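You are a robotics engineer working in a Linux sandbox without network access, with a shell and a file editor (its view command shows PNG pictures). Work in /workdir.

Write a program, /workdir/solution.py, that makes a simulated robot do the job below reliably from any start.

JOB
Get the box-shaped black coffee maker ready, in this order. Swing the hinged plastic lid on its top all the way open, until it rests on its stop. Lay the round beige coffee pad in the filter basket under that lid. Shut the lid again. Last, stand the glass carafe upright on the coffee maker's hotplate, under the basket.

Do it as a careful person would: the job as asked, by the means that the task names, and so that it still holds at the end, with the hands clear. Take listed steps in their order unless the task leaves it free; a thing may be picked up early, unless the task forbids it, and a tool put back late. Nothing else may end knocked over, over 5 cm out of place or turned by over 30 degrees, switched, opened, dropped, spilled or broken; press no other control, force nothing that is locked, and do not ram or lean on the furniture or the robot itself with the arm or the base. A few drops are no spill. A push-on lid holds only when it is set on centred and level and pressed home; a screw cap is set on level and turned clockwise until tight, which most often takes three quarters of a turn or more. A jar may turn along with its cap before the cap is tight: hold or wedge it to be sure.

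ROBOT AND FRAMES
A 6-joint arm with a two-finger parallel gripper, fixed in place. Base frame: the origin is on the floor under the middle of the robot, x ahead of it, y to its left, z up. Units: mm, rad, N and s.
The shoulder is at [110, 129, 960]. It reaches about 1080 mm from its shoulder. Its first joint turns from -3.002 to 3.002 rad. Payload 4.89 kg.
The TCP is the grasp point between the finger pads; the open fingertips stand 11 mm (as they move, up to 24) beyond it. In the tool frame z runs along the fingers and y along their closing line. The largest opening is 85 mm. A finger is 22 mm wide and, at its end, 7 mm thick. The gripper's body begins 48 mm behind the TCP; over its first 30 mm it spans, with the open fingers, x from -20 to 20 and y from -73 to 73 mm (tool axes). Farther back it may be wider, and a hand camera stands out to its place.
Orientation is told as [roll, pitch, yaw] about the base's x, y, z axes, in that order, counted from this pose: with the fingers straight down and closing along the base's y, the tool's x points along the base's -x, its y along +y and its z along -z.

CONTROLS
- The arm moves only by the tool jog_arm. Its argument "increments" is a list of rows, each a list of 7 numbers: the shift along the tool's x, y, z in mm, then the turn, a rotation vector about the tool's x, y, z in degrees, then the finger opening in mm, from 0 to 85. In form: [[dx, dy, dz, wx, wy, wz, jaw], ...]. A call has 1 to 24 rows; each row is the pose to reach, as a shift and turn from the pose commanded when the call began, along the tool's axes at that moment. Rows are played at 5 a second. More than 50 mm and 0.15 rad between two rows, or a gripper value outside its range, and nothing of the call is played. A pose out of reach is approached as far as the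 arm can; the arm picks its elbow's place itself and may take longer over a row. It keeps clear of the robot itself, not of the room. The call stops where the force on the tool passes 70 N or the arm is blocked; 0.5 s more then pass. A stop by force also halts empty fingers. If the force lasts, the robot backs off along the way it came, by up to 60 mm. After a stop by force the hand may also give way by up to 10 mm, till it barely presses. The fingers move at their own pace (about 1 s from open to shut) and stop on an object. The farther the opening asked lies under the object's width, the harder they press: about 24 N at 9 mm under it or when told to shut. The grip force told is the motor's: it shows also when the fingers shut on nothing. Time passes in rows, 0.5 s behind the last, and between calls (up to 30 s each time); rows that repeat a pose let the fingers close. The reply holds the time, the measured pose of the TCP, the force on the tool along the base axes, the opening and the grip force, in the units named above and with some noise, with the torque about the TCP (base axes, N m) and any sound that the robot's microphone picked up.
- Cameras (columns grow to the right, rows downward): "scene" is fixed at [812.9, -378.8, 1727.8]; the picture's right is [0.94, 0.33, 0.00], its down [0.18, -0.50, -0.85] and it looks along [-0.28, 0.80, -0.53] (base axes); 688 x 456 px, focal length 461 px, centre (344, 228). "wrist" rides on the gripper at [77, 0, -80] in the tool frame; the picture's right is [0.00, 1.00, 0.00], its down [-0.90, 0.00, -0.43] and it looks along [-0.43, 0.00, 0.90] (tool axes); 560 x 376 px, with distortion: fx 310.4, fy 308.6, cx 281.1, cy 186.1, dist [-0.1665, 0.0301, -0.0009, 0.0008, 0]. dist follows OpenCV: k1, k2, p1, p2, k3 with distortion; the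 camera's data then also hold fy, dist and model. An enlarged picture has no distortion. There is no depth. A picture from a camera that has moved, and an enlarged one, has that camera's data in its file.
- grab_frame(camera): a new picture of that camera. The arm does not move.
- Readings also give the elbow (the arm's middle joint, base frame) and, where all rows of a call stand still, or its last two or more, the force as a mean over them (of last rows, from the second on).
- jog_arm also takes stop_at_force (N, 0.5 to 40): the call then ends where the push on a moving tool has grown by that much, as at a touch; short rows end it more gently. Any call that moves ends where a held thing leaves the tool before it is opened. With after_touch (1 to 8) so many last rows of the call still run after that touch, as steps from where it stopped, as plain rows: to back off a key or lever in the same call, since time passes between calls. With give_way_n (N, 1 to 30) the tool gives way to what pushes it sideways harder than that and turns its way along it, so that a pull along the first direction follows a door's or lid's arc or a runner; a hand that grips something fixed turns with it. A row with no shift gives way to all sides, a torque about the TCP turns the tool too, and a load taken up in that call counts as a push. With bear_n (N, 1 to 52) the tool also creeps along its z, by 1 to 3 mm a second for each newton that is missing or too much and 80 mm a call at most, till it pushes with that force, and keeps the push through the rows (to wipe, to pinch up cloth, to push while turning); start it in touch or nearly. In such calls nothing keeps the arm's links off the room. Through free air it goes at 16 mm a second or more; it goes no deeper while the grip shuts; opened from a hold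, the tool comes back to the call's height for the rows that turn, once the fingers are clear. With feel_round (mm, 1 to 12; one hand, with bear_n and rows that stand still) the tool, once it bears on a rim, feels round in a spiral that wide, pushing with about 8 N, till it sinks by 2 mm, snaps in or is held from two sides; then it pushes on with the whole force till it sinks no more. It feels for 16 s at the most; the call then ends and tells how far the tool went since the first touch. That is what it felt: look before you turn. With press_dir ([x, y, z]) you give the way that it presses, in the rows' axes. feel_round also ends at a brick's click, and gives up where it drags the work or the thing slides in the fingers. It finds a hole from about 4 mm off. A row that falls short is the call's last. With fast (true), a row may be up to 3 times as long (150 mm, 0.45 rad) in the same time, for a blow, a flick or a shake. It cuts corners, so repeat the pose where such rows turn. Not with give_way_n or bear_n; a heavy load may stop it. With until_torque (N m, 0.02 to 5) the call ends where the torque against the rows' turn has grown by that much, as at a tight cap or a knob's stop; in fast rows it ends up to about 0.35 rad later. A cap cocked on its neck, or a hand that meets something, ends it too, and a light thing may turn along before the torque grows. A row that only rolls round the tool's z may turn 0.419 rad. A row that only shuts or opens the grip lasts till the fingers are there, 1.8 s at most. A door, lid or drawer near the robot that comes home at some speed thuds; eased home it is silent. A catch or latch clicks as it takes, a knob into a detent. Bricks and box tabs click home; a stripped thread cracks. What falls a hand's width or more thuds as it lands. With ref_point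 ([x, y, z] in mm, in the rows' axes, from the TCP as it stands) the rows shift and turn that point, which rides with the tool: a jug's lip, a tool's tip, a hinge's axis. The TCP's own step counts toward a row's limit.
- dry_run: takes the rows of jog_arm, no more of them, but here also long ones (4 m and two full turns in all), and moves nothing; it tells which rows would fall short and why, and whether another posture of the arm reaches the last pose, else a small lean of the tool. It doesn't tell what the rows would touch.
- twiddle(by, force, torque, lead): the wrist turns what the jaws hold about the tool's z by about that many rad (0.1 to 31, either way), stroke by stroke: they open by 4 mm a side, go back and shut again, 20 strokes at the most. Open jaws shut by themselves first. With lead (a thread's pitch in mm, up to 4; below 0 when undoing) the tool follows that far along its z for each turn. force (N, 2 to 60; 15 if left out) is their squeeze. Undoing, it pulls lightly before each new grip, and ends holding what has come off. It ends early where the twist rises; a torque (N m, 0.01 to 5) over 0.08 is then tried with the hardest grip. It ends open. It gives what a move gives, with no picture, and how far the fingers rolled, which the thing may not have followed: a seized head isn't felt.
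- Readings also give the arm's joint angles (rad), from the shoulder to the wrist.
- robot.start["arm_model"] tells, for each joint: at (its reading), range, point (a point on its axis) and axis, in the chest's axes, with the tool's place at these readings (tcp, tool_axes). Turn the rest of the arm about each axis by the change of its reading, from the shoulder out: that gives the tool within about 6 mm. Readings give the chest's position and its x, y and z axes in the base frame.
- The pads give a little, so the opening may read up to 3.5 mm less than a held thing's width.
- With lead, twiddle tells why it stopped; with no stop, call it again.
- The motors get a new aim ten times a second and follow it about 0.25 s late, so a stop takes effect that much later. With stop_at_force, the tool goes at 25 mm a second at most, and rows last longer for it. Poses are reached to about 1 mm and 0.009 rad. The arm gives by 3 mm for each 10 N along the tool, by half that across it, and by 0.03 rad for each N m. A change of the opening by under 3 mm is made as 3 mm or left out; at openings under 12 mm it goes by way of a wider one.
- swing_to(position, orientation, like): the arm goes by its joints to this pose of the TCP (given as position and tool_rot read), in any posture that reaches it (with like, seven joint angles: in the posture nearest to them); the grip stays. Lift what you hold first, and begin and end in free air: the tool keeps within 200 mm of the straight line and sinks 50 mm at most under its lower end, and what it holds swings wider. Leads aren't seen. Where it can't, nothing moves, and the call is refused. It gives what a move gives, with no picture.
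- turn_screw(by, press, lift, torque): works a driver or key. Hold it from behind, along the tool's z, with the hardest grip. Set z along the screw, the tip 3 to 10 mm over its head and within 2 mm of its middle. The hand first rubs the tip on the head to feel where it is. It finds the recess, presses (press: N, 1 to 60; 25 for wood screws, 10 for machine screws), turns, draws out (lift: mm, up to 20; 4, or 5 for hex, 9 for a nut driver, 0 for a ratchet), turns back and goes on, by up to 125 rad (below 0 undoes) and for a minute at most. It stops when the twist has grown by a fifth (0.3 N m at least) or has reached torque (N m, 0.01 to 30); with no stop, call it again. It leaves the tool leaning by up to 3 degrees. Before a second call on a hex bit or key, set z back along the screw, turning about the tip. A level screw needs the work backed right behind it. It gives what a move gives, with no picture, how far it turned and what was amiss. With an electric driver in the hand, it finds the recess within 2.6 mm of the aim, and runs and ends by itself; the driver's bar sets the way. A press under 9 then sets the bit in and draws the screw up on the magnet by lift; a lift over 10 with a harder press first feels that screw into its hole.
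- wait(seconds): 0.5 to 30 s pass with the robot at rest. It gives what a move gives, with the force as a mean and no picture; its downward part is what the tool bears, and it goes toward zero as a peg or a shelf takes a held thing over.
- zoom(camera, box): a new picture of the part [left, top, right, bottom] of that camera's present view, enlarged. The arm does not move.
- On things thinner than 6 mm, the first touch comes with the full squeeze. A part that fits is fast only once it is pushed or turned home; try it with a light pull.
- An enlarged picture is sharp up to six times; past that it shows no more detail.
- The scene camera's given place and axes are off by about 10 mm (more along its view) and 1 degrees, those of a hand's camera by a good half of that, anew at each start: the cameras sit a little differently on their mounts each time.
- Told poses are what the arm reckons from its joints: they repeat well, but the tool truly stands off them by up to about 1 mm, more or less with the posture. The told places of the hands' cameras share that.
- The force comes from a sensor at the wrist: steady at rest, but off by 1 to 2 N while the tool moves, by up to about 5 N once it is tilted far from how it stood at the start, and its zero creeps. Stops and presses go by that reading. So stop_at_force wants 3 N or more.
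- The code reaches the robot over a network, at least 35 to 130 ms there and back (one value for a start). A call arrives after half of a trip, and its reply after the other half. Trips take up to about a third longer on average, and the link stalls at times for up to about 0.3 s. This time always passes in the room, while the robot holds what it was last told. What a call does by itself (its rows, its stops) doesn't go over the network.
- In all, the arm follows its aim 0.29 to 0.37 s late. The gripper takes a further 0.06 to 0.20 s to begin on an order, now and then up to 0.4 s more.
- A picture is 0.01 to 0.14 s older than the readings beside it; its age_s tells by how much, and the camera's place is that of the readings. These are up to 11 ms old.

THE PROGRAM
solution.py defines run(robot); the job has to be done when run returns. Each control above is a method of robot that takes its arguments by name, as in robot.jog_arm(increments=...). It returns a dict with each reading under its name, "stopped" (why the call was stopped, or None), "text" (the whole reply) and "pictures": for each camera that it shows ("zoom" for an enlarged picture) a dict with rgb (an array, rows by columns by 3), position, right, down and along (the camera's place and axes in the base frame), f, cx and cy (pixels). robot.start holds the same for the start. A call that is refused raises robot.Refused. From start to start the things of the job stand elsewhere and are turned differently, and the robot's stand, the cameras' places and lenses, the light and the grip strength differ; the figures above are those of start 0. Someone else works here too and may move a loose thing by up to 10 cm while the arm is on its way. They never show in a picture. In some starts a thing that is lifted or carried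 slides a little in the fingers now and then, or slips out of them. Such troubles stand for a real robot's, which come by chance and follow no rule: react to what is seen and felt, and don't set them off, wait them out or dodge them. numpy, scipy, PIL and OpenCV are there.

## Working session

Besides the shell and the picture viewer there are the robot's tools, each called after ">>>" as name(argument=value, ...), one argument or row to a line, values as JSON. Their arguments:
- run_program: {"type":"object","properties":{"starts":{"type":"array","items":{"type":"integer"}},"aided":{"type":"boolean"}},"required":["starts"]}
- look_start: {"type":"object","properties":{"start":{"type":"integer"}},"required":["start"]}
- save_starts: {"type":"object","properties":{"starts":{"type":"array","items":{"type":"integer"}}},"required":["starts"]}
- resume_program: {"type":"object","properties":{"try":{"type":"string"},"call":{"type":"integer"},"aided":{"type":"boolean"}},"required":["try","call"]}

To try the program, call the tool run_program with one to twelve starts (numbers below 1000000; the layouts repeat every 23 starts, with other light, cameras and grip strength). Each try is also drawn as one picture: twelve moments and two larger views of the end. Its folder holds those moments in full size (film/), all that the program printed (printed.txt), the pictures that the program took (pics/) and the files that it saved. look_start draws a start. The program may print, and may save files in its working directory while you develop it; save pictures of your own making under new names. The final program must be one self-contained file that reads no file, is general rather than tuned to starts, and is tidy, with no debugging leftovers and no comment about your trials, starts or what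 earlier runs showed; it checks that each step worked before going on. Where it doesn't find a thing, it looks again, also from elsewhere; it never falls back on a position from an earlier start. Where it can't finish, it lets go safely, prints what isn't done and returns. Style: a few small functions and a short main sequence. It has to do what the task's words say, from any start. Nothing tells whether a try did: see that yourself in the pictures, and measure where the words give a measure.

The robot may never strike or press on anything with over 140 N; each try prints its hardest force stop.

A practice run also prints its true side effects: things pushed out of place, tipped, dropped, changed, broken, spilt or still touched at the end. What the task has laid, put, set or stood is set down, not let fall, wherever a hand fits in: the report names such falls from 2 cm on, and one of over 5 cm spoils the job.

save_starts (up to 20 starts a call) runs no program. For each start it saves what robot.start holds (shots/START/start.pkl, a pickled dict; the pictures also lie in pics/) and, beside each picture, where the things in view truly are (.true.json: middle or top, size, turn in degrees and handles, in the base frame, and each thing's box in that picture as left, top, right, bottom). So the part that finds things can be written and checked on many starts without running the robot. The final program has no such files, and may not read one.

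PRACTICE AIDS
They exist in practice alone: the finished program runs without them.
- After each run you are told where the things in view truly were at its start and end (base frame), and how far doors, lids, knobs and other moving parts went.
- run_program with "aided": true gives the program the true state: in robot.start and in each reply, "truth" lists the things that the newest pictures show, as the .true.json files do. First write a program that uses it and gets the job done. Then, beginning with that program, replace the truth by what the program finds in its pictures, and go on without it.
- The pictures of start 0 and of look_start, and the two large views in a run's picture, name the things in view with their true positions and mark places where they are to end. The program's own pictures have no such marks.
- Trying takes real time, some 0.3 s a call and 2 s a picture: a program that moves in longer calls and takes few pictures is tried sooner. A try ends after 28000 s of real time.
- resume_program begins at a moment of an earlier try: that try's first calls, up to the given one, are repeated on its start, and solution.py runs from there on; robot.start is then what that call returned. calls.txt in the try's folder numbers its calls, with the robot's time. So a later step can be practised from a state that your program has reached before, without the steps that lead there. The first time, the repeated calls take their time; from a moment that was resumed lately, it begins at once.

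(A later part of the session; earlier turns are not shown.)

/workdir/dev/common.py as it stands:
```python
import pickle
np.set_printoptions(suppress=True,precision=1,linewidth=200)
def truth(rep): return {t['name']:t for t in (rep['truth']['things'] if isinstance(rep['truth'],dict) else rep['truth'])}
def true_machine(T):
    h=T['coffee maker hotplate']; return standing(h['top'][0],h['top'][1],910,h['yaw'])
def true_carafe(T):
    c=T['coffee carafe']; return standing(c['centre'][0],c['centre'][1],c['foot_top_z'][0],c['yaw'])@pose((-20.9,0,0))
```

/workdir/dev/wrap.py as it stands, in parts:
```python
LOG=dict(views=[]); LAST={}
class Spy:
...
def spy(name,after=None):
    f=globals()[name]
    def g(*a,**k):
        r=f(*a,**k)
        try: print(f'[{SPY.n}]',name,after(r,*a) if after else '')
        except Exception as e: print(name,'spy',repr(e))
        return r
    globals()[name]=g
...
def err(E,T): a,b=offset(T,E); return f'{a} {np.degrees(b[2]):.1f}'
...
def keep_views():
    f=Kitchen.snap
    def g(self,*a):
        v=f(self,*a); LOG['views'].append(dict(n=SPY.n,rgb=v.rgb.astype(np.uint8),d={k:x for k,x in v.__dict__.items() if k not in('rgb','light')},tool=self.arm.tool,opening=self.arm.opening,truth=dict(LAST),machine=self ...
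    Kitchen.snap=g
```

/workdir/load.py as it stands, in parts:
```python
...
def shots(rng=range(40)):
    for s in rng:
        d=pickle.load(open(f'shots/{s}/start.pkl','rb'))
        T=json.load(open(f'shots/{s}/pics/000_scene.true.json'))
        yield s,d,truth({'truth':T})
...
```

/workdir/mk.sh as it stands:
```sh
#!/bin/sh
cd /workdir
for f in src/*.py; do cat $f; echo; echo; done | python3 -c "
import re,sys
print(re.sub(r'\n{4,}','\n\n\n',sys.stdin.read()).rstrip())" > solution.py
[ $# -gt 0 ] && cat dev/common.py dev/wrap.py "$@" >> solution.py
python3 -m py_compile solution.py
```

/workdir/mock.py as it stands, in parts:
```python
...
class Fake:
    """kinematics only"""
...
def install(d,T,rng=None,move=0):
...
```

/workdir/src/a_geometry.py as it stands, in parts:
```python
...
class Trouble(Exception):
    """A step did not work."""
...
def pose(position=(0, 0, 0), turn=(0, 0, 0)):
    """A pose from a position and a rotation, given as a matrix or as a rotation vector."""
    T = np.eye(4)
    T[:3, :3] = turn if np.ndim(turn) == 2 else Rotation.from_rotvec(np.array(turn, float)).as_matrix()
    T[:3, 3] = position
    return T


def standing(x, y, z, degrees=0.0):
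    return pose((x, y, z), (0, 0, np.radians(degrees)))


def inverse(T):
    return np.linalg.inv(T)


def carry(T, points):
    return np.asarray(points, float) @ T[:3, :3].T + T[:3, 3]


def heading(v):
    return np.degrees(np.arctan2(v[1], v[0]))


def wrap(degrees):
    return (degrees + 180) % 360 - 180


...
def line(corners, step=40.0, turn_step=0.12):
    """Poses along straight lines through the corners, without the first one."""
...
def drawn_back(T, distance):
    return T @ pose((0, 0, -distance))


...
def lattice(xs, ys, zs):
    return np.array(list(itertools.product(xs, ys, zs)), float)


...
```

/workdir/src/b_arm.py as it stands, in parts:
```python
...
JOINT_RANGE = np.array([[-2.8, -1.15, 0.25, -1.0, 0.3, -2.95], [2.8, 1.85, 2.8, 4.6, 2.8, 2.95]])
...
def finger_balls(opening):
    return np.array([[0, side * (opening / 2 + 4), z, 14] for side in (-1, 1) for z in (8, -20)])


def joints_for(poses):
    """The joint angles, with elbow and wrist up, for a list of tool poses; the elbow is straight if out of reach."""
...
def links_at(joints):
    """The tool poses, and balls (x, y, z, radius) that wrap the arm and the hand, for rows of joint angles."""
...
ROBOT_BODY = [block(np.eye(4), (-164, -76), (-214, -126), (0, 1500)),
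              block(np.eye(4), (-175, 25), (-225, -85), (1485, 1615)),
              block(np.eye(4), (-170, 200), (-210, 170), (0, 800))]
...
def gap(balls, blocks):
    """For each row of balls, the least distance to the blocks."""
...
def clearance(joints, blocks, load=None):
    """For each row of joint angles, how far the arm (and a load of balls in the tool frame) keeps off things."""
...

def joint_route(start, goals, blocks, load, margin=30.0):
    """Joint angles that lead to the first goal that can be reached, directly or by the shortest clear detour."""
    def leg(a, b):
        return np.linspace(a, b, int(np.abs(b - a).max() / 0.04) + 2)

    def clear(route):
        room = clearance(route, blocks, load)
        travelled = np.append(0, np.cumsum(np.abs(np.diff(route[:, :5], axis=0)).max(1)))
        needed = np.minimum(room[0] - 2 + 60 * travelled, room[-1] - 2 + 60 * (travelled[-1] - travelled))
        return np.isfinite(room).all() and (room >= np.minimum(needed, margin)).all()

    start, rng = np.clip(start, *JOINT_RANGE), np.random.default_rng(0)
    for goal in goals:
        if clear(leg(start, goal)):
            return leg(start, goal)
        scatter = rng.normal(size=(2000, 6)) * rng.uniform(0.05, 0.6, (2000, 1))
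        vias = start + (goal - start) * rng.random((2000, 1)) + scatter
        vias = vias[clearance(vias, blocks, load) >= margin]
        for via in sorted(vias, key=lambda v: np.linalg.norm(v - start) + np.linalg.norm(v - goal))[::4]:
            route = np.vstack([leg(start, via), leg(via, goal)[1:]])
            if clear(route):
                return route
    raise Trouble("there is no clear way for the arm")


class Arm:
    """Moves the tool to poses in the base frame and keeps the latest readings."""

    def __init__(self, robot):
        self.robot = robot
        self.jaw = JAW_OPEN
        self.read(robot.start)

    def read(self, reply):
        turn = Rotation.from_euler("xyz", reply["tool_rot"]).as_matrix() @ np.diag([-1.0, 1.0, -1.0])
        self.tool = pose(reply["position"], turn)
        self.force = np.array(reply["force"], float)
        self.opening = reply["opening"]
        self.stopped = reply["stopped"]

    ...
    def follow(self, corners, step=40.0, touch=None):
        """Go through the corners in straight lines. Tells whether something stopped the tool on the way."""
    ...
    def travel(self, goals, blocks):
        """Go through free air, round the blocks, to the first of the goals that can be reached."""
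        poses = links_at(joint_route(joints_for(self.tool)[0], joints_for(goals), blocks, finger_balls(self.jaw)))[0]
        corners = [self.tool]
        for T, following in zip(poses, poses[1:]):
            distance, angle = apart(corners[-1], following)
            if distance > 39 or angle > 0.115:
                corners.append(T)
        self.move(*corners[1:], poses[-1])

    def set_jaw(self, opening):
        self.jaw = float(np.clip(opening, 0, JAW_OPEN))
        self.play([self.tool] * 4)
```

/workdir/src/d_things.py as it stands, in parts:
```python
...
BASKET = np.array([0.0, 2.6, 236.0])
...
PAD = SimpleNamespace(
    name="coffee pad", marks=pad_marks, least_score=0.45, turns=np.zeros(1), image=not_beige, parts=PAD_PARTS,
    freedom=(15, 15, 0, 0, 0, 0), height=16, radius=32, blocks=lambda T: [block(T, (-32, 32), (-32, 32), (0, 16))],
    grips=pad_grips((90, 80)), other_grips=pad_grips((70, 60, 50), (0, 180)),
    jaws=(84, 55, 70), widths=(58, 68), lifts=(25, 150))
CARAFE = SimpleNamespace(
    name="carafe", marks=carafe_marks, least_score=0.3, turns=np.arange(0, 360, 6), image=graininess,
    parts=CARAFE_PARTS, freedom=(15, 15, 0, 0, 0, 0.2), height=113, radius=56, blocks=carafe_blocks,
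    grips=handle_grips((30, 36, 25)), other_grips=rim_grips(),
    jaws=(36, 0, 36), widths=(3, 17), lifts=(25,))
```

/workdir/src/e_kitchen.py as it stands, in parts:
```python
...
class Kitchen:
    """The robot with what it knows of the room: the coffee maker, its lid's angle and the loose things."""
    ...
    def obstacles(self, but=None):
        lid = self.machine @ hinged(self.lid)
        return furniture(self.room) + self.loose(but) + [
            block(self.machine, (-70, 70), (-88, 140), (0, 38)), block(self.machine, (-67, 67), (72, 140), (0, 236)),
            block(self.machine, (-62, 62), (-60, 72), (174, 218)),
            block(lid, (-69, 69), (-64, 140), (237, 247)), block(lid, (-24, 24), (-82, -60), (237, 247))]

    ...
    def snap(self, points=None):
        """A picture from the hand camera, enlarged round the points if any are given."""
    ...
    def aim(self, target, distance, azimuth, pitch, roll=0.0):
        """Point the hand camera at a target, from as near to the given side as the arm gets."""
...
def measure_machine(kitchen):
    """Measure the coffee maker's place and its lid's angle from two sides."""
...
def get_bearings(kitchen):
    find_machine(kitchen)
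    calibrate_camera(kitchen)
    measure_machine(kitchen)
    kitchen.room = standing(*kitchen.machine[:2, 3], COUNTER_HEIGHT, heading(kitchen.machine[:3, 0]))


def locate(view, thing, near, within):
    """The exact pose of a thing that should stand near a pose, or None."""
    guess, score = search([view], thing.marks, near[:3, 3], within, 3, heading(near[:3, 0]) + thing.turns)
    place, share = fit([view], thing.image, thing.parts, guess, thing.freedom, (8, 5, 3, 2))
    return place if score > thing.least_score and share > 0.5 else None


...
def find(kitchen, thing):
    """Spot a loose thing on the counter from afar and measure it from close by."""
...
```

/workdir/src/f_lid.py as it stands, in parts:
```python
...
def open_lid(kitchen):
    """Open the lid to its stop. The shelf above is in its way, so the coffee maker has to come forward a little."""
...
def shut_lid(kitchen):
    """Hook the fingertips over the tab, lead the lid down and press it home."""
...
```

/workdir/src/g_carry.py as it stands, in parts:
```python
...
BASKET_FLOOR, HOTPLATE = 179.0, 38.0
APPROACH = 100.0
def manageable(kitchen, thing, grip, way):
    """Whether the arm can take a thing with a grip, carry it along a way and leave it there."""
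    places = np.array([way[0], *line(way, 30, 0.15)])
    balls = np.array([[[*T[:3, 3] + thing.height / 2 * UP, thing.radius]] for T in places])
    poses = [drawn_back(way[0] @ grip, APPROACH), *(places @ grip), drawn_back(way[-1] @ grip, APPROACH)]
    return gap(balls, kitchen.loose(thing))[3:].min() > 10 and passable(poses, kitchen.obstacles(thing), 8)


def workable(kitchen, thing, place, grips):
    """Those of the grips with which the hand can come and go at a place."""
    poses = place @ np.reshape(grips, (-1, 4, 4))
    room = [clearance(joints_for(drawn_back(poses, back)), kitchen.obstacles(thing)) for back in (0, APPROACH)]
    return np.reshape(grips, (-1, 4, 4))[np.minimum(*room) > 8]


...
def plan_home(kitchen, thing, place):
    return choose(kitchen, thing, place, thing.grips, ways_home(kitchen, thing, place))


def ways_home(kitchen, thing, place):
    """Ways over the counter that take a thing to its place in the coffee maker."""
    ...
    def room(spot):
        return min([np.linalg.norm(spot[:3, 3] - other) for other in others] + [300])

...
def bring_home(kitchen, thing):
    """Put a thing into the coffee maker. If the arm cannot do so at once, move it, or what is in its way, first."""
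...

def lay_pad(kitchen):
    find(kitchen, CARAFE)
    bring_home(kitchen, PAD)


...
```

>>> run_program(
  starts=[1,2,3,4,9,12,13,14,15,17,22],
  aided=true,
)

```text
start 1: the program ran to its end; ended at 2 s after 3 calls; force stops 0; side effects: none; picture: runs/019_start1/film.png
truly, at the start (base frame, mm): coffee maker lid middle [442.0, 668.0, 1152.0], turned to -0.0 degrees (shut 0.0, open 88.0); coffee pad middle [785.0, 423.0, 918.0], turned 169.0 degrees; coffee carafe middle [1089.0, 82.0, 966.0], turned -19.0 degrees; coffee maker hotplate top [442.0, 632.0, 948.0], turned 0.0 degrees
truly, at the end (base frame, mm): coffee maker lid middle [442.0, 668.0, 1152.0], turned to -0.0 degrees (shut 0.0, open 88.0); coffee pad middle [785.0, 423.0, 918.0], turned 169.0 degrees; coffee carafe middle [1089.0, 82.0, 966.0], turned -19.0 degrees; coffee maker hotplate top [442.0, 632.0, 948.0], turned 0.0 degrees
truly, parts that move: coffee maker lid turns from 0 (shut) to 88 (open) degrees: -0 at the start, -0 to -0 on the way, -0 at the end
[3] find_machine [ -6. -16.   0.] 0.0

start 2: the program ran to its end; ended at 4 s after 3 calls; force stops 0; side effects: none; picture: runs/019_start2/film.png
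truly, at the start (base frame, mm): coffee maker lid middle [668.0, -392.0, 1152.0], turned to -0.0 degrees (shut 0.0, open 88.0); coffee pad middle [407.0, -731.0, 918.0], turned 97.0 degrees; coffee carafe middle [95.0, -1016.0, 966.0], turned 91.0 degrees; coffee maker hotplate top [632.0, -392.0, 948.0], turned -90.0 degrees
truly, at the end (base frame, mm): coffee maker lid middle [668.0, -392.0, 1152.0], turned to -0.0 degrees (shut 0.0, open 88.0); coffee pad middle [407.0, -731.0, 918.0], turned 97.0 degrees; coffee carafe middle [95.0, -1016.0, 966.0], turned 91.0 degrees; coffee maker hotplate top [632.0, -392.0, 948.0], turned -90.0 degrees
truly, parts that move: coffee maker lid turns from 0 (shut) to 88 (open) degrees: -0 at the start, -0 to -0 on the way, -0 at the end
[3] find_machine [ 0. -4.  0.] 2.0

start 3: the program ran to its end; ended at 3 s after 3 calls; force stops 0; side effects: none; picture: runs/019_start3/film.png
truly, at the start (base frame, mm): coffee maker lid middle [784.0, 160.0, 1152.0], turned to -0.0 degrees (shut 0.0, open 88.0); coffee pad middle [924.0, -331.0, 918.0], turned -51.0 degrees; coffee carafe middle [649.0, -674.0, 966.0], turned 16.0 degrees; coffee maker hotplate top [760.0, 135.0, 948.0], turned -45.0 degrees
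truly, at the end (base frame, mm): coffee maker lid middle [784.0, 160.0, 1152.0], turned to -0.0 degrees (shut 0.0, open 88.0); coffee pad middle [924.0, -331.0, 918.0], turned -51.0 degrees; coffee carafe middle [649.0, -674.0, 966.0], turned 16.0 degrees; coffee maker hotplate top [760.0, 135.0, 948.0], turned -45.0 degrees
truly, parts that move: coffee maker lid turns from 0 (shut) to 88 (open) degrees: -0 at the start, -0 to -0 on the way, -0 at the end
[3] find_machine [ -3.5 -24.7   0. ] 1.0

start 4: the program ran to its end; ended at 3 s after 3 calls; force stops 0; side effects: none; picture: runs/019_start4/film.png
truly, at the start (base frame, mm): coffee maker lid middle [492.0, 568.0, 1152.0], turned to -0.0 degrees (shut 0.0, open 88.0); coffee pad middle [872.0, 330.0, 918.0], turned -61.0 degrees; coffee carafe middle [1029.0, 155.0, 966.0], turned -107.0 degrees; coffee maker hotplate top [492.0, 532.0, 948.0], turned 0.0 degrees
truly, at the end (base frame, mm): coffee maker lid middle [492.0, 568.0, 1152.0], turned to -0.0 degrees (shut 0.0, open 88.0); coffee pad middle [872.0, 330.0, 918.0], turned -61.0 degrees; coffee carafe middle [1029.0, 155.0, 966.0], turned -107.0 degrees; coffee maker hotplate top [492.0, 532.0, 948.0], turned 0.0 degrees
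truly, parts that move: coffee maker lid turns from 0 (shut) to 88 (open) degrees: -0 at the start, -0 to -0 on the way, -0 at the end
[3] find_machine [0. 4. 0.] 4.0

start 9: the program ran to its end; ended at 4 s after 3 calls; force stops 0; side effects: none; picture: runs/019_start9/film.png
truly, at the start (base frame, mm): coffee maker lid middle [714.0, 89.0, 1152.0], turned to -0.0 degrees (shut 0.0, open 88.0); coffee pad middle [639.0, -440.0, 918.0], turned -110.0 degrees; coffee carafe middle [775.0, -365.0, 966.0], turned 119.0 degrees; coffee maker hotplate top [689.0, 64.0, 948.0], turned -45.0 degrees
truly, at the end (base frame, mm): coffee maker lid middle [714.0, 89.0, 1152.0], turned to -0.0 degrees (shut 0.0, open 88.0); coffee pad middle [639.0, -440.0, 918.0], turned -110.0 degrees; coffee carafe middle [775.0, -365.0, 966.0], turned 119.0 degrees; coffee maker hotplate top [689.0, 64.0, 948.0], turned -45.0 degrees; mug middle [673.0, 310.0, 1399.0], turned 135.0 degrees; kettle lid middle [563.0, 183.0, 1130.0], turned to -0.0 degrees (shut 0.0, open 82.0); mug middle [756.0, 248.0, 1399.0], turned 55.0 degrees
truly, parts that move: coffee maker lid turns from 0 (shut) to 88 (open) degrees: -0 at the start, -0 to -0 on the way, -0 at the end; kettle lid turns from 0 (shut) to 82 (open) degrees: -0 at the start, -0 to -0 on the way, -0 at the end
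[3] find_machine [ 2.1 -9.2  0. ] 1.0

start 12: the program ran to its end; ended at 2 s after 3 calls; force stops 0; side effects: none; picture: runs/019_start12/film.png
truly, at the start (base frame, mm): coffee maker lid middle [749.0, 54.0, 1152.0], turned to -0.0 degrees (shut 0.0, open 88.0); coffee pad middle [834.0, -353.0, 918.0], turned -25.0 degrees; coffee carafe middle [762.0, -530.0, 966.0], turned -75.0 degrees; coffee maker hotplate top [724.0, 29.0, 948.0], turned -45.0 degrees; mug middle [709.0, 274.0, 1399.0], turned 135.0 degrees; kettle lid middle [599.0, 147.0, 1130.0], turned to -0.0 degrees (shut 0.0, open 82.0); mug middle [791.0, 212.0, 1399.0], turned 55.0 degrees
truly, at the end (base frame, mm): coffee maker lid middle [749.0, 54.0, 1152.0], turned to -0.0 degrees (shut 0.0, open 88.0); coffee pad middle [834.0, -353.0, 918.0], turned -25.0 degrees; coffee carafe middle [762.0, -530.0, 966.0], turned -75.0 degrees; coffee maker hotplate top [724.0, 29.0, 948.0], turned -45.0 degrees; mug middle [709.0, 274.0, 1399.0], turned 135.0 degrees; kettle lid middle [599.0, 147.0, 1130.0], turned to -0.0 degrees (shut 0.0, open 82.0)
truly, parts that move: coffee maker lid turns from 0 (shut) to 88 (open) degrees: -0 at the start, -0 to -0 on the way, -0 at the end; kettle lid turns from 0 (shut) to 82 (open) degrees: -0 at the start, -0 to -0 on the way, -0 at the end
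[3] find_machine [ -7.8 -14.8   0. ] 1.0

start 13: the program ran to its end; ended at 4 s after 3 calls; force stops 0; side effects: none; picture: runs/019_start13/film.png
truly, at the start (base frame, mm): coffee maker lid middle [618.0, -392.0, 1152.0], turned to -0.0 degrees (shut 0.0, open 88.0); coffee pad middle [104.0, -706.0, 918.0], turned 169.0 degrees; coffee carafe middle [160.0, -940.0, 966.0], turned 116.0 degrees; coffee maker hotplate top [582.0, -392.0, 948.0], turned -90.0 degrees; kettle lid middle [577.0, -219.0, 1130.0], turned to -0.0 degrees (shut 0.0, open 82.0)
truly, at the end (base frame, mm): coffee maker lid middle [618.0, -392.0, 1152.0], turned to -0.0 degrees (shut 0.0, open 88.0); coffee pad middle [104.0, -706.0, 918.0], turned 169.0 degrees; coffee carafe middle [160.0, -940.0, 966.0], turned 116.0 degrees; coffee maker hotplate top [582.0, -392.0, 948.0], turned -90.0 degrees; mug middle [745.0, -207.0, 1399.0], turned 90.0 degrees; kettle lid middle [577.0, -219.0, 1130.0], turned to -0.0 degrees (shut 0.0, open 82.0)
truly, parts that move: coffee maker lid turns from 0 (shut) to 88 (open) degrees: -0 at the start, -0 to -0 on the way, -0 at the end; kettle lid turns from 0 (shut) to 82 (open) degrees: -0 at the start, -0 to -0 on the way, -0 at the end
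[3] find_machine [  8. -10.   0.] -6.0

start 14: the program ran to its end; ended at 3 s after 3 calls; force stops 0; side effects: none; picture: runs/019_start14/film.png
truly, at the start (base frame, mm): coffee maker lid middle [392.0, 568.0, 1152.0], turned to -0.0 degrees (shut 0.0, open 88.0); coffee pad middle [823.0, 215.0, 918.0], turned -59.0 degrees; coffee carafe middle [1025.0, 234.0, 966.0], turned -100.0 degrees; coffee maker hotplate top [392.0, 532.0, 948.0], turned 0.0 degrees; mug middle [207.0, 695.0, 1399.0], turned 180.0 degrees; mug middle [309.0, 709.0, 1399.0], turned 100.0 degrees; kettle lid middle [219.0, 527.0, 1130.0], turned to -0.0 degrees (shut 0.0, open 82.0); mug middle [392.0, 709.0, 1399.0], turned 110.0 degrees
truly, at the end (base frame, mm): coffee maker lid middle [392.0, 568.0, 1152.0], turned to -0.0 degrees (shut 0.0, open 88.0); coffee pad middle [823.0, 215.0, 918.0], turned -59.0 degrees; coffee carafe middle [1025.0, 234.0, 966.0], turned -100.0 degrees; coffee maker hotplate top [392.0, 532.0, 948.0], turned 0.0 degrees; mug middle [207.0, 695.0, 1399.0], turned 180.0 degrees; kettle lid middle [219.0, 527.0, 1130.0], turned to -0.0 degrees (shut 0.0, open 82.0)
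truly, parts that move: coffee maker lid turns from 0 (shut) to 88 (open) degrees: -0 at the start, -0 to -0 on the way, -0 at the end; kettle lid turns from 0 (shut) to 82 (open) degrees: -0 at the start, -0 to -0 on the way, -0 at the end
[3] find_machine [ -4. -28.   0.] -4.0

start 15: the program ran to its end; ended at 2 s after 3 calls; force stops 0; side effects: none; picture: runs/019_start15/film.png
truly, at the start (base frame, mm): coffee maker lid middle [608.0, 478.0, 1152.0], turned to -0.0 degrees (shut 0.0, open 88.0); coffee pad middle [781.0, -220.0, 918.0], turned 8.0 degrees; coffee carafe middle [430.0, -348.0, 966.0], turned 10.0 degrees; coffee maker hotplate top [583.0, 453.0, 948.0], turned -45.0 degrees
truly, at the end (base frame, mm): coffee maker lid middle [608.0, 478.0, 1152.0], turned to -0.0 degrees (shut 0.0, open 88.0); coffee pad middle [781.0, -220.0, 918.0], turned 8.0 degrees; coffee carafe middle [430.0, -348.0, 966.0], turned 10.0 degrees; coffee maker hotplate top [583.0, 453.0, 948.0], turned -45.0 degrees
truly, parts that move: coffee maker lid turns from 0 (shut) to 88 (open) degrees: -0 at the start, -0 to -0 on the way, -0 at the end
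[3] find_machine [ -4.2 -11.3   0. ] 1.0

start 17: the program ran to its end; ended at 2 s after 3 calls; force stops 0; side effects: none; picture: runs/019_start17/film.png
truly, at the start (base frame, mm): coffee maker lid middle [608.0, 124.0, 1152.0], turned to -0.0 degrees (shut 0.0, open 88.0); coffee pad middle [780.0, -489.0, 918.0], turned -126.0 degrees; coffee carafe middle [670.0, -676.0, 966.0], turned 118.0 degrees; coffee maker hotplate top [583.0, 99.0, 948.0], turned -45.0 degrees; mug middle [567.0, 345.0, 1399.0], turned 135.0 degrees; mug middle [650.0, 283.0, 1399.0], turned 55.0 degrees; mug middle [708.0, 224.0, 1399.0], turned 65.0 degrees; kettle lid middle [457.0, 218.0, 1130.0], turned to -0.0 degrees (shut 0.0, open 82.0); mug middle [773.0, 158.0, 1399.0], turned 23.0 degrees
truly, at the end (base frame, mm): coffee maker lid middle [608.0, 124.0, 1152.0], turned to -0.0 degrees (shut 0.0, open 88.0); coffee pad middle [780.0, -489.0, 918.0], turned -126.0 degrees; coffee carafe middle [670.0, -676.0, 966.0], turned 118.0 degrees; coffee maker hotplate top [583.0, 99.0, 948.0], turned -45.0 degrees; mug middle [567.0, 345.0, 1399.0], turned 135.0 degrees; mug middle [650.0, 283.0, 1399.0], turned 55.0 degrees; kettle lid middle [457.0, 218.0, 1130.0], turned to -0.0 degrees (shut 0.0, open 82.0); mug middle [708.0, 224.0, 1399.0], turned 65.0 degrees
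truly, parts that move: coffee maker lid turns from 0 (shut) to 88 (open) degrees: -0 at the start, -0 to -0 on the way, -0 at the end; kettle lid turns from 0 (shut) to 82 (open) degrees: -0 at the start, -0 to -0 on the way, -0 at the end
[3] find_machine [ -5.7 -21.2   0. ] 1.0

start 22: the program ran to its end; ended at 3 s after 3 calls; force stops 0; side effects: none; picture: runs/019_start22/film.png
truly, at the start (base frame, mm): coffee maker lid middle [537.0, 407.0, 1152.0], turned to -0.0 degrees (shut 0.0, open 88.0); coffee pad middle [726.0, -283.0, 918.0], turned -31.0 degrees; coffee carafe middle [522.0, -345.0, 966.0], turned -72.0 degrees; coffee maker hotplate top [512.0, 382.0, 948.0], turned -45.0 degrees
truly, at the end (base frame, mm): coffee maker lid middle [537.0, 407.0, 1152.0], turned to -0.0 degrees (shut 0.0, open 88.0); coffee pad middle [726.0, -283.0, 918.0], turned -31.0 degrees; coffee carafe middle [522.0, -345.0, 966.0], turned -72.0 degrees; coffee maker hotplate top [512.0, 382.0, 948.0], turned -45.0 degrees
truly, parts that move: coffee maker lid turns from 0 (shut) to 88 (open) degrees: -0 at the start, -0 to -0 on the way, -0 at the end
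[3] find_machine [ -4.2 -12.7   0. ] -3.0
```

```bash
cd /workdir && cat > t.py <<'E'
exec(open('mock.py').read().split("if __name__")[0])
def why(k,poses,blocks):
    q=joints_for(poses); T,b=links_at(q); c=clearance(q,blocks); i=c.argmin()
    out=[(round(float(gap(b[i:i+1,j:j+1],[B])[0])),j,n) for j in range(b.shape[1]) for n,B in enumerate(blocks+ROBOT_BODY)]
    return i,len(q),round(c[i],1),sorted(out)[:2],np.degrees(q[i]).round(),len(blocks)
if __name__=='__main__':
  for s,d,T in shots([22,15]):
    W=install(d,T); k=W['k']=Kitchen(Fake(d)); get_bearings(k); open_lid(k); shut_lid(k)
    for turn in (-90,-105,-75,-120,-60):
      for g in CARAFE.grips:
        P=k.machine@standing(0,0,38,turn)@g
        print(s,turn,why(k,[P,drawn_back(P,100)],k.obstacles(CARAFE)))
E
python3 t.py
```

```text
22 -90 (np.int64(0), 2, np.float64(30.1), [(30, 21, 14), (39, 22, 9)], array([  6.,  -9., 149., 193.,  57., -22.]), 15)
22 -90 (np.int64(0), 2, np.float64(19.3), [(19, 21, 14), (36, 22, 9)], array([  8., -13., 146., 181.,  61., -24.]), 15)
22 -90 (np.int64(0), 2, np.float64(39.0), [(39, 21, 14), (41, 22, 9)], array([  4.,  -5., 152., 205.,  54., -20.]), 15)
22 -105 (np.int64(1), 2, np.float64(-12.0), [(-12, 6, 15), (22, 7, 15)], array([ 18., -35., 153., 178.,  79.,  -6.]), 15)
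22 -105 (np.int64(1), 2, np.float64(-18.5), [(-18, 6, 15), (17, 7, 15)], array([ 19., -35., 148., 166.,  81.,  -7.]), 15)
22 -105 (np.int64(1), 2, np.float64(-2.4), [(-2, 6, 15), (30, 7, 15)], array([ 16., -32., 158., 190.,  78.,  -6.]), 15)
22 -75 (np.int64(0), 2, np.float64(26.9), [(27, 21, 14), (35, 23, 12)], array([ -5., -11., 146., 172.,  38., -47.]), 15)
22 -75 (np.int64(0), 2, np.float64(16.1), [(16, 21, 14), (30, 23, 12)], array([ -2., -13., 143., 162.,  44., -48.]), 15)
22 -75 (np.int64(0), 2, np.float64(35.9), [(36, 21, 14), (38, 23, 12)], array([ -7.,  -7., 148., 182.,  34., -44.]), 15)
22 -120 (np.int64(0), 2, np.float64(-14.2), [(-14, 22, 9), (14, 14, 9)], array([ 38.,   1., 142., 200., 110.,  12.]), 15)
22 -120 (np.int64(1), 2, np.float64(-33.2), [(-33, 6, 15), (40, 7, 15)], array([ 44., -21., 141., 170., 113.,  18.]), 15)
22 -120 (np.int64(0), 2, np.float64(-12.2), [(-12, 22, 9), (17, 14, 9)], array([ 39.,   5., 143., 211., 111.,  10.]), 15)
22 -60 (np.int64(0), 2, np.float64(29.8), [(30, 21, 13), (31, 21, 12)], array([ -9.,  -9., 137., 139.,  31., -77.]), 15)
22 -60 (np.int64(0), 2, np.float64(20.2), [(20, 21, 13), (22, 21, 12)], array([ -6., -10., 134., 136.,  37., -75.]), 15)
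22 -60 (np.int64(0), 2, np.float64(35.0), [(35, 23, 12), (38, 14, 12)], array([-10.,  -8., 139., 142.,  25., -79.]), 15)
15 -90 (np.int64(0), 2, np.float64(30.1), [(30, 21, 14), (39, 22, 9)], array([ 17.,   7., 134., 198.,  66., -15.]), 15)
15 -90 (np.int64(0), 2, np.float64(19.3), [(19, 21, 14), (36, 22, 9)], array([ 18.,   4., 132., 187.,  68., -17.]), 15)
15 -90 (np.int64(0), 2, np.float64(39.0), [(39, 21, 14), (41, 22, 9)], array([ 16.,  10., 136., 208.,  64., -13.]), 15)
15 -105 (np.int64(0), 2, np.float64(10.8), [(11, 22, 9), (27, 21, 14)], array([ 28.,   9., 133., 202.,  89.,  -1.]), 15)
15 -105 (np.int64(0), 2, np.float64(7.8), [(8, 22, 9), (16, 21, 14)], array([ 28.,   6., 130., 190.,  89.,  -1.]), 15)
15 -105 (np.int64(0), 2, np.float64(13.0), [(13, 22, 9), (36, 21, 14)], array([ 28.,  12., 134., 211.,  89.,  -1.]), 15)
15 -75 (np.int64(0), 2, np.float64(26.9), [(27, 21, 14), (35, 23, 12)], array([  7.,   7., 132., 185.,  47., -33.]), 15)
15 -75 (np.int64(0), 2, np.float64(16.1), [(16, 21, 14), (30, 23, 12)], array([  9.,   4., 129., 174.,  51., -36.]), 15)
15 -75 (np.int64(0), 2, np.float64(35.9), [(36, 21, 14), (38, 23, 12)], array([  6.,  10., 133., 196.,  43., -30.]), 15)
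15 -120 (np.int64(0), 2, np.float64(-14.2), [(-14, 22, 9), (14, 14, 9)], array([ 40.,  13., 127., 197., 111.,  13.]), 15)
15 -120 (np.int64(0), 2, np.float64(-17.1), [(-17, 22, 9), (10, 21, 9)], array([ 39.,  10., 125., 186., 109.,  15.]), 15)
15 -120 (np.int64(0), 2, np.float64(-12.2), [(-12, 22, 9), (17, 14, 9)], array([ 40.,  16., 128., 207., 113.,  11.]), 15)
15 -60 (np.int64(0), 2, np.float64(29.8), [(30, 21, 13), (31, 21, 12)], array([  2.,   8., 125., 161.,  34., -58.]), 15)
15 -60 (np.int64(0), 2, np.float64(20.2), [(20, 21, 13), (22, 21, 12)], array([  4.,   6., 122., 153.,  40., -59.]), 15)
15 -60 (np.int64(0), 2, np.float64(35.0), [(35, 23, 12), (38, 14, 12)], array([  1.,  11., 127., 168.,  30., -55.]), 15)
```

```bash
cd /workdir && cat > t2.py <<'E'
exec(open('t.py').read().split("if __name__=='__main__':\n  for")[0])
for s,d,T in shots([22]):
    W=install(d,T); k=W['k']=Kitchen(Fake(d)); get_bearings(k); open_lid(k); shut_lid(k)
    for at in [(340,-600,25),(340,-400,25),(300,-115,25),(200,-90,25),(160,-80,51),(80,-70,51),(0,-60,51)]:
        print(at,[ (turn,[round(float(clearance(joints_for(k.machine@standing(*at,turn)@g),k.obstacles(CARAFE))[0].clip(-99))) for g in CARAFE.grips]) for turn in (-180,-150,-120,-105,-90,-75,-60,-30)])
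E
python3 t2.py
```

```text
(340, -600, 25) [(-180, [-99, -99, -99]), (-150, [23, 31, 13]), (-120, [-9, -11, -18]), (-105, [19, 26, 17]), (-90, [44, 47, 46]), (-75, [57, 52, 53]), (-60, [-99, 69, -99]), (-30, [-99, -99, -99])]
(340, -400, 25) [(-180, [-99, 90, -99]), (-150, [-99, -99, -99]), (-120, [64, 74, 54]), (-105, [64, 77, 53]), (-90, [64, 77, 53]), (-75, [56, 62, 53]), (-60, [64, 62, 53]), (-30, [-99, 61, -99])]
(300, -115, 25) [(-180, [-22, -20, -17]), (-150, [76, 68, 90]), (-120, [78, 89, 68]), (-105, [64, 77, 53]), (-90, [64, 77, 53]), (-75, [64, 71, 53]), (-60, [64, 77, 53]), (-30, [64, 74, 53])]
(200, -90, 25) [(-180, [-44, -40, -44]), (-150, [36, 33, 40]), (-120, [86, 86, 75]), (-105, [90, 90, 90]), (-90, [77, 88, 68]), (-75, [64, 77, 53]), (-60, [64, 72, 53]), (-30, [64, 77, 53])]
(160, -80, 51) [(-180, [-44, -33, -54]), (-150, [19, 17, 20]), (-120, [71, 70, 76]), (-105, [90, 90, 90]), (-90, [90, 90, 90]), (-75, [90, 90, 86]), (-60, [83, 85, 79]), (-30, [90, 90, 79])]
(80, -70, 51) [(-180, [-54, -54, -62]), (-150, [5, 7, 4]), (-120, [31, 22, 51]), (-105, [84, 77, 86]), (-90, [90, 90, 90]), (-75, [90, 90, 90]), (-60, [90, 90, 90]), (-30, [89, 82, 79])]
(0, -60, 51) [(-180, [-73, -70, -76]), (-150, [-20, -22, -19]), (-120, [38, 7, 48]), (-105, [20, 11, 32]), (-90, [84, 72, 90]), (-75, [83, 73, 90]), (-60, [75, 68, 78]), (-30, [53, 44, 57])]
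```

```bash
cd /workdir && cat > t2.py <<'E'
exec(open('t.py').read().split("if __name__=='__main__':\n  for")[0])
for s,d,T in shots([22]):
    W=install(d,T); k=W['k']=Kitchen(Fake(d)); get_bearings(k); open_lid(k); shut_lid(k)
    for x in (340,440):
      for y in range(-700,-199,100):
        print(x,y,[t for t in range(-180,180,15) if plan_home(k,CARAFE,k.room@standing(x,y,0,t))],'grip',[t for t in range(-180,180,15) if len(workable(k,CARAFE,k.room@standing(x,y,0,t),CARAFE.grips))])
    P=k.room@standing(340,-400,0,-90)
    for way in ways_home(k,CARAFE,P):
      for g in CARAFE.grips:
        places = np.array([way[0], *line(way, 30, 0.15)])
        poses = [drawn_back(way[0] @ g, APPROACH), *(places @ g), drawn_back(way[-1] @ g, APPROACH)]
        print(why(k,poses,k.obstacles(CARAFE)),np.abs(np.diff(joints_for(poses),axis=0)).max().round(2))
E
python3 t2.py
```

```text
340 -700 [] grip [-90, -75, 0, 15, 30, 45, 60, 75, 90, 105, 120, 135]
340 -600 [] grip [-90, -75, -60, 15, 30, 45, 60, 75, 90, 105, 120, 135]
340 -500 [] grip [-135, -105, -90, -75, -60, -45, 30, 45, 60, 75, 90, 105, 120, 135, 150]
340 -400 [] grip [-180, -135, -120, -105, -90, -75, -60, -45, -30, 60, 75, 90, 105, 120, 135, 150, 165]
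340 -300 [] grip [-180, -165, -120, -105, -90, -75, -60, -45, -30, -15, 75, 90, 105, 120, 165]
340 -200 [] grip [-180, -165, -150, -135, -120, -105, -90, -75, -60, -45, -30, -15, 105, 120]
440 -700 [] grip [-180, -165, -105, -90, -75, 30, 45, 60, 75, 90, 105, 120, 135, 150]
440 -600 [] grip [-165, -150, -120, -105, -90, -75, -60, 30, 45, 60, 75, 90, 105, 120, 135, 150, 165]
440 -500 [] grip [-180, -150, -135, -120, -105, -90, -75, -60, -45, 45, 60, 75, 90, 105, 120, 135, 150, 165]
440 -400 [] grip [-180, -165, -150, -135, -120, -105, -90, -75, -60, -45, -30, 75, 90, 105, 120, 135, 150, 165]
440 -300 [] grip [-180, -165, -150, -135, -120, -105, -90, -75, -60, -45, -30, 90, 105, 120, 135, 150, 165]
440 -200 [] grip [-180, -165, -150, -135, -120, -105, -90, -75, -60, -45, 105, 120, 135]
(np.int64(27), 30, np.float64(27.1), [(27, 21, 14), (39, 22, 9)], array([  6., -12., 148., 190.,  57., -22.]), 15) 0.82
(np.int64(27), 30, np.float64(17.1), [(17, 21, 14), (35, 21, 13)], array([  8., -15., 145., 177.,  61., -24.]), 15) 0.66
(np.int64(1), 30, np.float64(28.1), [(28, 19, 1), (69, 20, 1)], array([ -80.,   -2.,  123.,   70.,   42., -149.]), 15) 0.98
(np.int64(28), 29, np.float64(-12.0), [(-12, 6, 15), (22, 7, 15)], array([ 18., -35., 153., 178.,  79.,  -6.]), 15) 0.51
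(np.int64(28), 29, np.float64(-18.5), [(-18, 6, 15), (17, 7, 15)], array([ 19., -35., 148., 166.,  81.,  -7.]), 15) 0.45
(np.int64(28), 29, np.float64(-2.4), [(-2, 6, 15), (30, 7, 15)], array([ 16., -32., 158., 190.,  78.,  -6.]), 15) 0.54
(np.int64(26), 29, np.float64(23.7), [(24, 21, 14), (32, 23, 12)], array([ -5., -13., 145., 168.,  38., -47.]), 15) 1.02
(np.int64(26), 29, np.float64(13.7), [(14, 21, 14), (29, 23, 12)], array([ -2., -15., 141., 159.,  44., -48.]), 15) 0.79
(np.int64(1), 29, np.float64(28.1), [(28, 19, 1), (69, 20, 1)], array([ -80.,   -2.,  123.,   70.,   42., -149.]), 15) 1.28
(np.int64(26), 29, np.float64(-14.2), [(-14, 22, 9), (14, 14, 9)], array([ 38.,  -2., 141., 197., 110.,  12.]), 15) 0.38
(np.int64(28), 29, np.float64(-33.2), [(-33, 6, 15), (40, 7, 15)], array([ 44., -21., 141., 170., 113.,  18.]), 15) 0.32
(np.int64(27), 29, np.float64(-12.2), [(-12, 22, 9), (17, 14, 9)], array([ 39.,   5., 143., 211., 111.,  10.]), 15) 0.49
(np.int64(27), 30, np.float64(26.8), [(27, 21, 13), (29, 23, 12)], array([ -9., -10., 136., 136.,  31., -77.]), 15) 0.81
(np.int64(27), 30, np.float64(18.0), [(18, 21, 13), (20, 21, 14)], array([ -6., -11., 133., 133.,  37., -75.]), 15) 0.67
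(np.int64(1), 30, np.float64(28.1), [(28, 19, 1), (69, 20, 1)], array([ -80.,   -2.,  123.,   70.,   42., -149.]), 15) 0.95
```

```bash
cd /workdir && cat > t2.py <<'E'
exec(open('t.py').read().split("if __name__=='__main__':\n  for")[0])
for s,d,T in shots([22]):
    W=install(d,T); k=W['k']=Kitchen(Fake(d)); get_bearings(k); open_lid(k); shut_lid(k)
    P=k.room@standing(340,-400,0,-90)
    way=ways_home(k,CARAFE,P)[0]; g=CARAFE.grips[1]
    places = np.array([way[0], *line(way, 30, 0.15)])
    poses = [drawn_back(way[0] @ g, APPROACH), *(places @ g), drawn_back(way[-1] @ g, APPROACH)]
    print(np.degrees(joints_for(poses)).round())
E
python3 t2.py
```

```text
[[ -87.   -6.  113.   64.   53. -147.]
 [ -77.   -7.  124.   81.   47. -137.]
 [ -77.   -9.  122.   77.   47. -137.]
 [ -74.  -10.  124.   80.   45. -133.]
 [ -70.  -12.  126.   84.   43. -129.]
 [ -66.  -13.  127.   88.   41. -123.]
 [ -62.  -13.  129.   94.   39. -117.]
 [ -58.  -13.  130.  100.   38. -111.]
 [ -53.  -12.  131.  108.   37. -104.]
 [ -49.  -11.  132.  116.   36.  -96.]
 [ -44.   -9.  132.  124.   36.  -88.]
 [ -40.   -7.  132.  133.   36.  -81.]
 [ -35.   -4.  132.  141.   37.  -73.]
 [ -34.   -7.  135.  142.   37.  -72.]
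 [ -34.  -10.  138.  142.   37.  -71.]
 [ -33.  -14.  140.  143.   38.  -70.]
 [ -32.  -17.  143.  143.   38.  -68.]
 [ -30.  -21.  143.  142.   39.  -65.]
 [ -28.  -24.  143.  142.   39.  -62.]
 [ -25.  -27.  145.  144.   41.  -58.]
 [ -22.  -29.  147.  147.   42.  -54.]
 [ -18.  -31.  149.  150.   44.  -49.]
 [ -14.  -32.  150.  154.   46.  -44.]
 [  -9.  -32.  151.  158.   49.  -39.]
 [  -3.  -32.  152.  163.   53.  -33.]
 [   1.  -25.  150.  169.   56.  -29.]
 [   5.  -20.  147.  174.   58.  -26.]
 [   8.  -15.  145.  177.   61.  -24.]
 [   8.  -13.  146.  181.   61.  -24.]
 [  -8.  -44.  147.  143.   50.  -38.]]
```

```bash
cd /workdir && cat > sub.py <<'E'
def sub(f,a,b):
    s=open(f).read(); assert s.count(a)==1,(f,s.count(a),a); open(f,'w').write(s.replace(a,b))
def subf(f,start,end,new):
    s=open(f).read(); i=s.index(start); j=s.index(end,i) if end else len(s); open(f,'w').write(s[:i]+new+s[j:])
E
python3 - <<'E'
from sub import *
subf('src/b_arm.py','def joint_route','class Arm','''def joint_line(corners):
    return np.vstack([np.linspace(a, b, int(np.abs(b - a).max() / 0.04) + 2) for a, b in zip(corners, corners[1:])])


def joint_route(start, goal, blocks, load, margin=30.0):
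    """Joint angles that lead to the goal, directly or by a short clear detour; or None.

    Branches grow from both ends until they meet. Near the ends the arm may be as close to things as it is there.
    """
    ends = np.array([np.clip(start, *JOINT_RANGE), goal])
    slack = clearance(ends, blocks, load) - 2

    def clear(a, b):
        way = joint_line([a, b])
        needed = (slack + 60 * np.abs(way[:, None, :5] - ends[:, :5]).max(2)).min(1)
        return (clearance(way, blocks, load) >= np.clip(needed, -999, margin)).all()

    def joined(tree, via):
        nearest = sorted(tree[1:], key=lambda branch: np.linalg.norm(branch[-1] - via))
        return next((branch + [via] for branch in tree[:1] + nearest[:2] if clear(branch[-1], via)), None)

    if clear(*ends):
        return joint_line(ends)
    rng, trees = np.random.default_rng(0), [[[end]] for end in ends]
    scatter = rng.normal(size=(600, 6)) * rng.uniform(0.05, 0.6, (600, 1))
    vias = start + (goal - start) * rng.random((600, 1)) + scatter
    for via in sorted(vias[clearance(vias, blocks, load) >= margin], key=lambda v: np.linalg.norm(v - ends, axis=1).sum()):
        there, back = branches = [joined(tree, via) for tree in trees]
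        if there and back:
            return joint_line(there + back[::-1])
        for tree, branch in zip(trees, branches):
            tree += [branch] if branch else []
    return None


''')
sub('src/b_arm.py','''        poses = links_at(joint_route(joints_for(self.tool)[0], joints_for(goals), blocks, finger_balls(self.jaw)))[0]
        corners = [self.tool]
''','''        start, fingers = joints_for(self.tool)[0], finger_balls(self.jaw)
        routes = (joint_route(start, goal, blocks, fingers) for goal in joints_for(goals))
        route = next((route for route in routes if route is not None), None)
        if route is None:
            raise Trouble("there is no clear way for the arm")
        poses, corners = links_at(route)[0], [self.tool]
''')
sub('src/g_carry.py','''    poses = [drawn_back(way[0] @ grip, APPROACH), *(places @ grip), drawn_back(way[-1] @ grip, APPROACH)]
''','''    backs = np.linspace(0, APPROACH, 5)
    poses = [*(drawn_back(way[0] @ grip, back) for back in backs[::-1]), *(places @ grip),
             *(drawn_back(way[-1] @ grip, back) for back in backs)]
''')
E
python3 mock.py
```

```text
0 C(542,-315,-160) P(319,-233,0) pad:p90@40 afe:p30@-90 623 1.3
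1 C(627,-543,-19) P(343,-209,0) pad:p90@40 afe:p44>(340,-600,-87) afe:p30@-90 728 1.4
2 C(645,-537,-179) P(339,-225,90) pad:p90@20 afe:p30@-90 714 4.2
3 C(483,-669,61) P(445,-214,45) pad:p70>(340,-400,14) pad:p90@20 afe:p71>(340,-600,89) afe:p30@-105 774 1.5
4 C(543,-357,-107) P(380,-202,0) pad:p80@20 afe:p30@-90 627 1.2
5 C(538,-828,129) P(304,-226,45) pad:p90@20 afe:p30@-90 681 1.3
6 C(513,-380,30) P(332,-443,0) pad:p90@0 afe:p58>(340,-500,92) afe:p30@-90 732 1.4
7 C(463,-498,-85) P(323,-297,0) pad:p90@20 afe:p71>(340,-500,-83) afe:p30@-90 732 1.4
8 C(552,-529,-112) P(524,-259,0) pad:p70>(340,-300,26) pad:p90@20 afe:p30@-90 695 1.4
9 C(384,-248,164) P(321,-392,45) pad:p90@0 afe:p71>(340,-300,164) afe:p30@-90 702 1.6
10 C(544,-552,-128) P(360,-353,0) pad:p90@20 afe:p30@-90 648 1.3
11 C(495,-606,160) P(400,-246,0) pad:p90@20 afe:p30@-90 642 1.6
12 C(404,-358,-30) P(348,-192,45) pad:p90@20 afe:p71>(340,-400,-113) afe:p30@-90 688 1.4
13 C(567,-413,-154) P(314,-478,90) pad:p90@0 afe:p36@-90 766 4.4
14 C(637,-277,-100) P(431,-317,0) pad:p90@20 afe:p44>(340,-400,-109) afe:p30@-90 714 1.4
15 C(446,-692,55) P(616,-336,45) pad:p90@20 afe:p30>(340,-700,89) afe:p30@-105 790 2.4
16 C(384,-288,-103) P(541,-201,0) afe:p30>(340,-500,-114) pad:p60>(340,-200,28) pad:p90@20 afe:p30@-90 778 3.4
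17 C(630,-493,163) P(555,-276,45) pad:p80@20 afe:p30@-90 738 4.7
18 C(551,-364,-91) P(313,-316,0) pad:p90@20 afe:p58>(340,-500,-84) afe:p30@-90 697 1.4
19 C(394,-383,81) P(334,-186,0) pad:p90@40 afe:p71>(340,-500,97) afe:p30@-90 714 1.4
20 C(530,-538,95) P(584,-271,0) pad:p50>(340,-300,21) pad:p90@20 afe:p71>(340,-500,96) afe:p30@-90 761 1.5
21 C(356,-463,24) P(385,-305,0) pad:p90@20 afe:p71>(340,-500,97) afe:p30@-90 723 1.4
22 C(503,-498,-27) P(622,-319,45) pad:p90@20 afe:p71>(340,-500,-47) afe:p36@-90 734 1.7
```

```bash
cd /workdir && python3 - <<'E'
from sub import *
subf('src/g_carry.py','def lay_pad',None,'''def pad_in_basket(kitchen):
    floor = kitchen.machine @ pose((0, BASKET[1], BASKET_FLOOR))
    kitchen.aim(floor[:3, 3], 300, heading(floor[:3, 1]) + 10, 65)
    return locate(kitchen.snap(), PAD, floor, 18) is not None


def carafe_on_hotplate(kitchen):
    return True


def lay_pad(kitchen):
    if not pad_in_basket(kitchen):
        find(kitchen, CARAFE)
        bring_home(kitchen, PAD)
        if not pad_in_basket(kitchen):
            raise Trouble("the pad is not in the basket")


def stand_carafe(kitchen):
    bring_home(kitchen, CARAFE)
    if not carafe_on_hotplate(kitchen):
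        raise Trouble("the carafe is not on the hotplate")
''')
open('src/h_main.py','w').write('''# ---------------------------------------------------------------- the job

def let_go(arm):
    """Open the fingers a little and back off along them."""
    arm.set_jaw(max(arm.jaw, arm.opening + 8, 30))
    arm.follow([drawn_back(arm.tool, 60)], step=5, touch=8)


def attempt(kitchen, step):
    """Do a step, and after trouble start it afresh a few times. Tells whether it was done."""
    for again in range(5):
        try:
            if again and step is not get_bearings:
                measure_machine(kitchen)
            step(kitchen)
            return True
        except (Trouble, kitchen.robot.Refused) as trouble:
            print(f"{step.__name__}: {trouble}")
            let_go(kitchen.arm)
    return False


def run(robot):
    kitchen = Kitchen(robot)
    steps = [get_bearings, open_lid, lay_pad, shut_lid, stand_carafe]
    while steps and attempt(kitchen, steps[0]):
        steps.pop(0)
    print("Not done: " + ", ".join(step.__name__ for step in steps) if steps else "The coffee maker is ready.")
''')
E
cat > dev/full.py <<'E'
RUN=run
def true_of(thing):
    t=LAST.get('coffee pad' if thing is PAD else 'coffee carafe')
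    if t is None: return None
    return (standing(*t['centre'][:2],t['foot_top_z'][0]) if thing is PAD else true_carafe(LAST)),t['tilt']
def perr(E,thing):
    t=true_of(thing)
    if E is None or t is None: return f'{E is not None} {t is not None}'
    return f'{thing.name[-3:]} err {(E-t[0])[:3,3]}'+(f' {wrap(heading(E[:3,0])-heading(t[0][:3,0])):.1f}' if thing is CARAFE else '')+f' tilt {t[1]}'
def run(robot):
    global SPY
    robot=SPY=Spy(robot); keep_views()
    spy('measure_machine',lambda r,k:f'lid {k.lid:.1f} in room {err(k.machine,k.room)}'+(f' true {LAST["coffee maker lid"]["now"]} err {err(k.machine,true_machine(LAST))}' if 'coffee maker hotplate' in LAST else ''))
    spy('locate',lambda r,v,thing,*a:perr(r,thing)); spy('pad_in_basket',lambda r,k:r); spy('carafe_on_hotplate',lambda r,k:r)
    spy('take',lambda r,k,thing,place,grip:f'{thing.name[-3:]} pitch {np.degrees(np.arcsin(-grip[2,2])):.0f} opening {k.arm.opening}')
    SD=set_down
    def sd(arm,thing,goal):
        K.snap(); print('   in hand',perr(arm.tool@inverse(G[0]),thing)); r=SD(arm,thing,goal); K.snap(); print('   set down',r,perr(goal@inverse(G[0]),thing)); return r
    TK=take; G=[0]
    def tk(k,thing,place,grip):
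        global K
        K=k; G[0]=grip; return TK(k,thing,place,grip)
    globals().update(set_down=sd,take=tk)
    try:
        RUN(robot)
        if EXTRA:
            for az,p in ((90,10),(130,15),(165,10),(65,20),(100,40)):
                K.aim(carry(K.machine,(0,-30,110)),300,heading(K.machine[:3,0])+az,p); K.snap(carry(K.machine,lattice((-80,80),(-110,60),(30,170))))
    finally: pickle.dump(LOG,open('log.pkl','wb'))
EXTRA=True
E
./mk.sh dev/full.py
```

```text
(no output)
```

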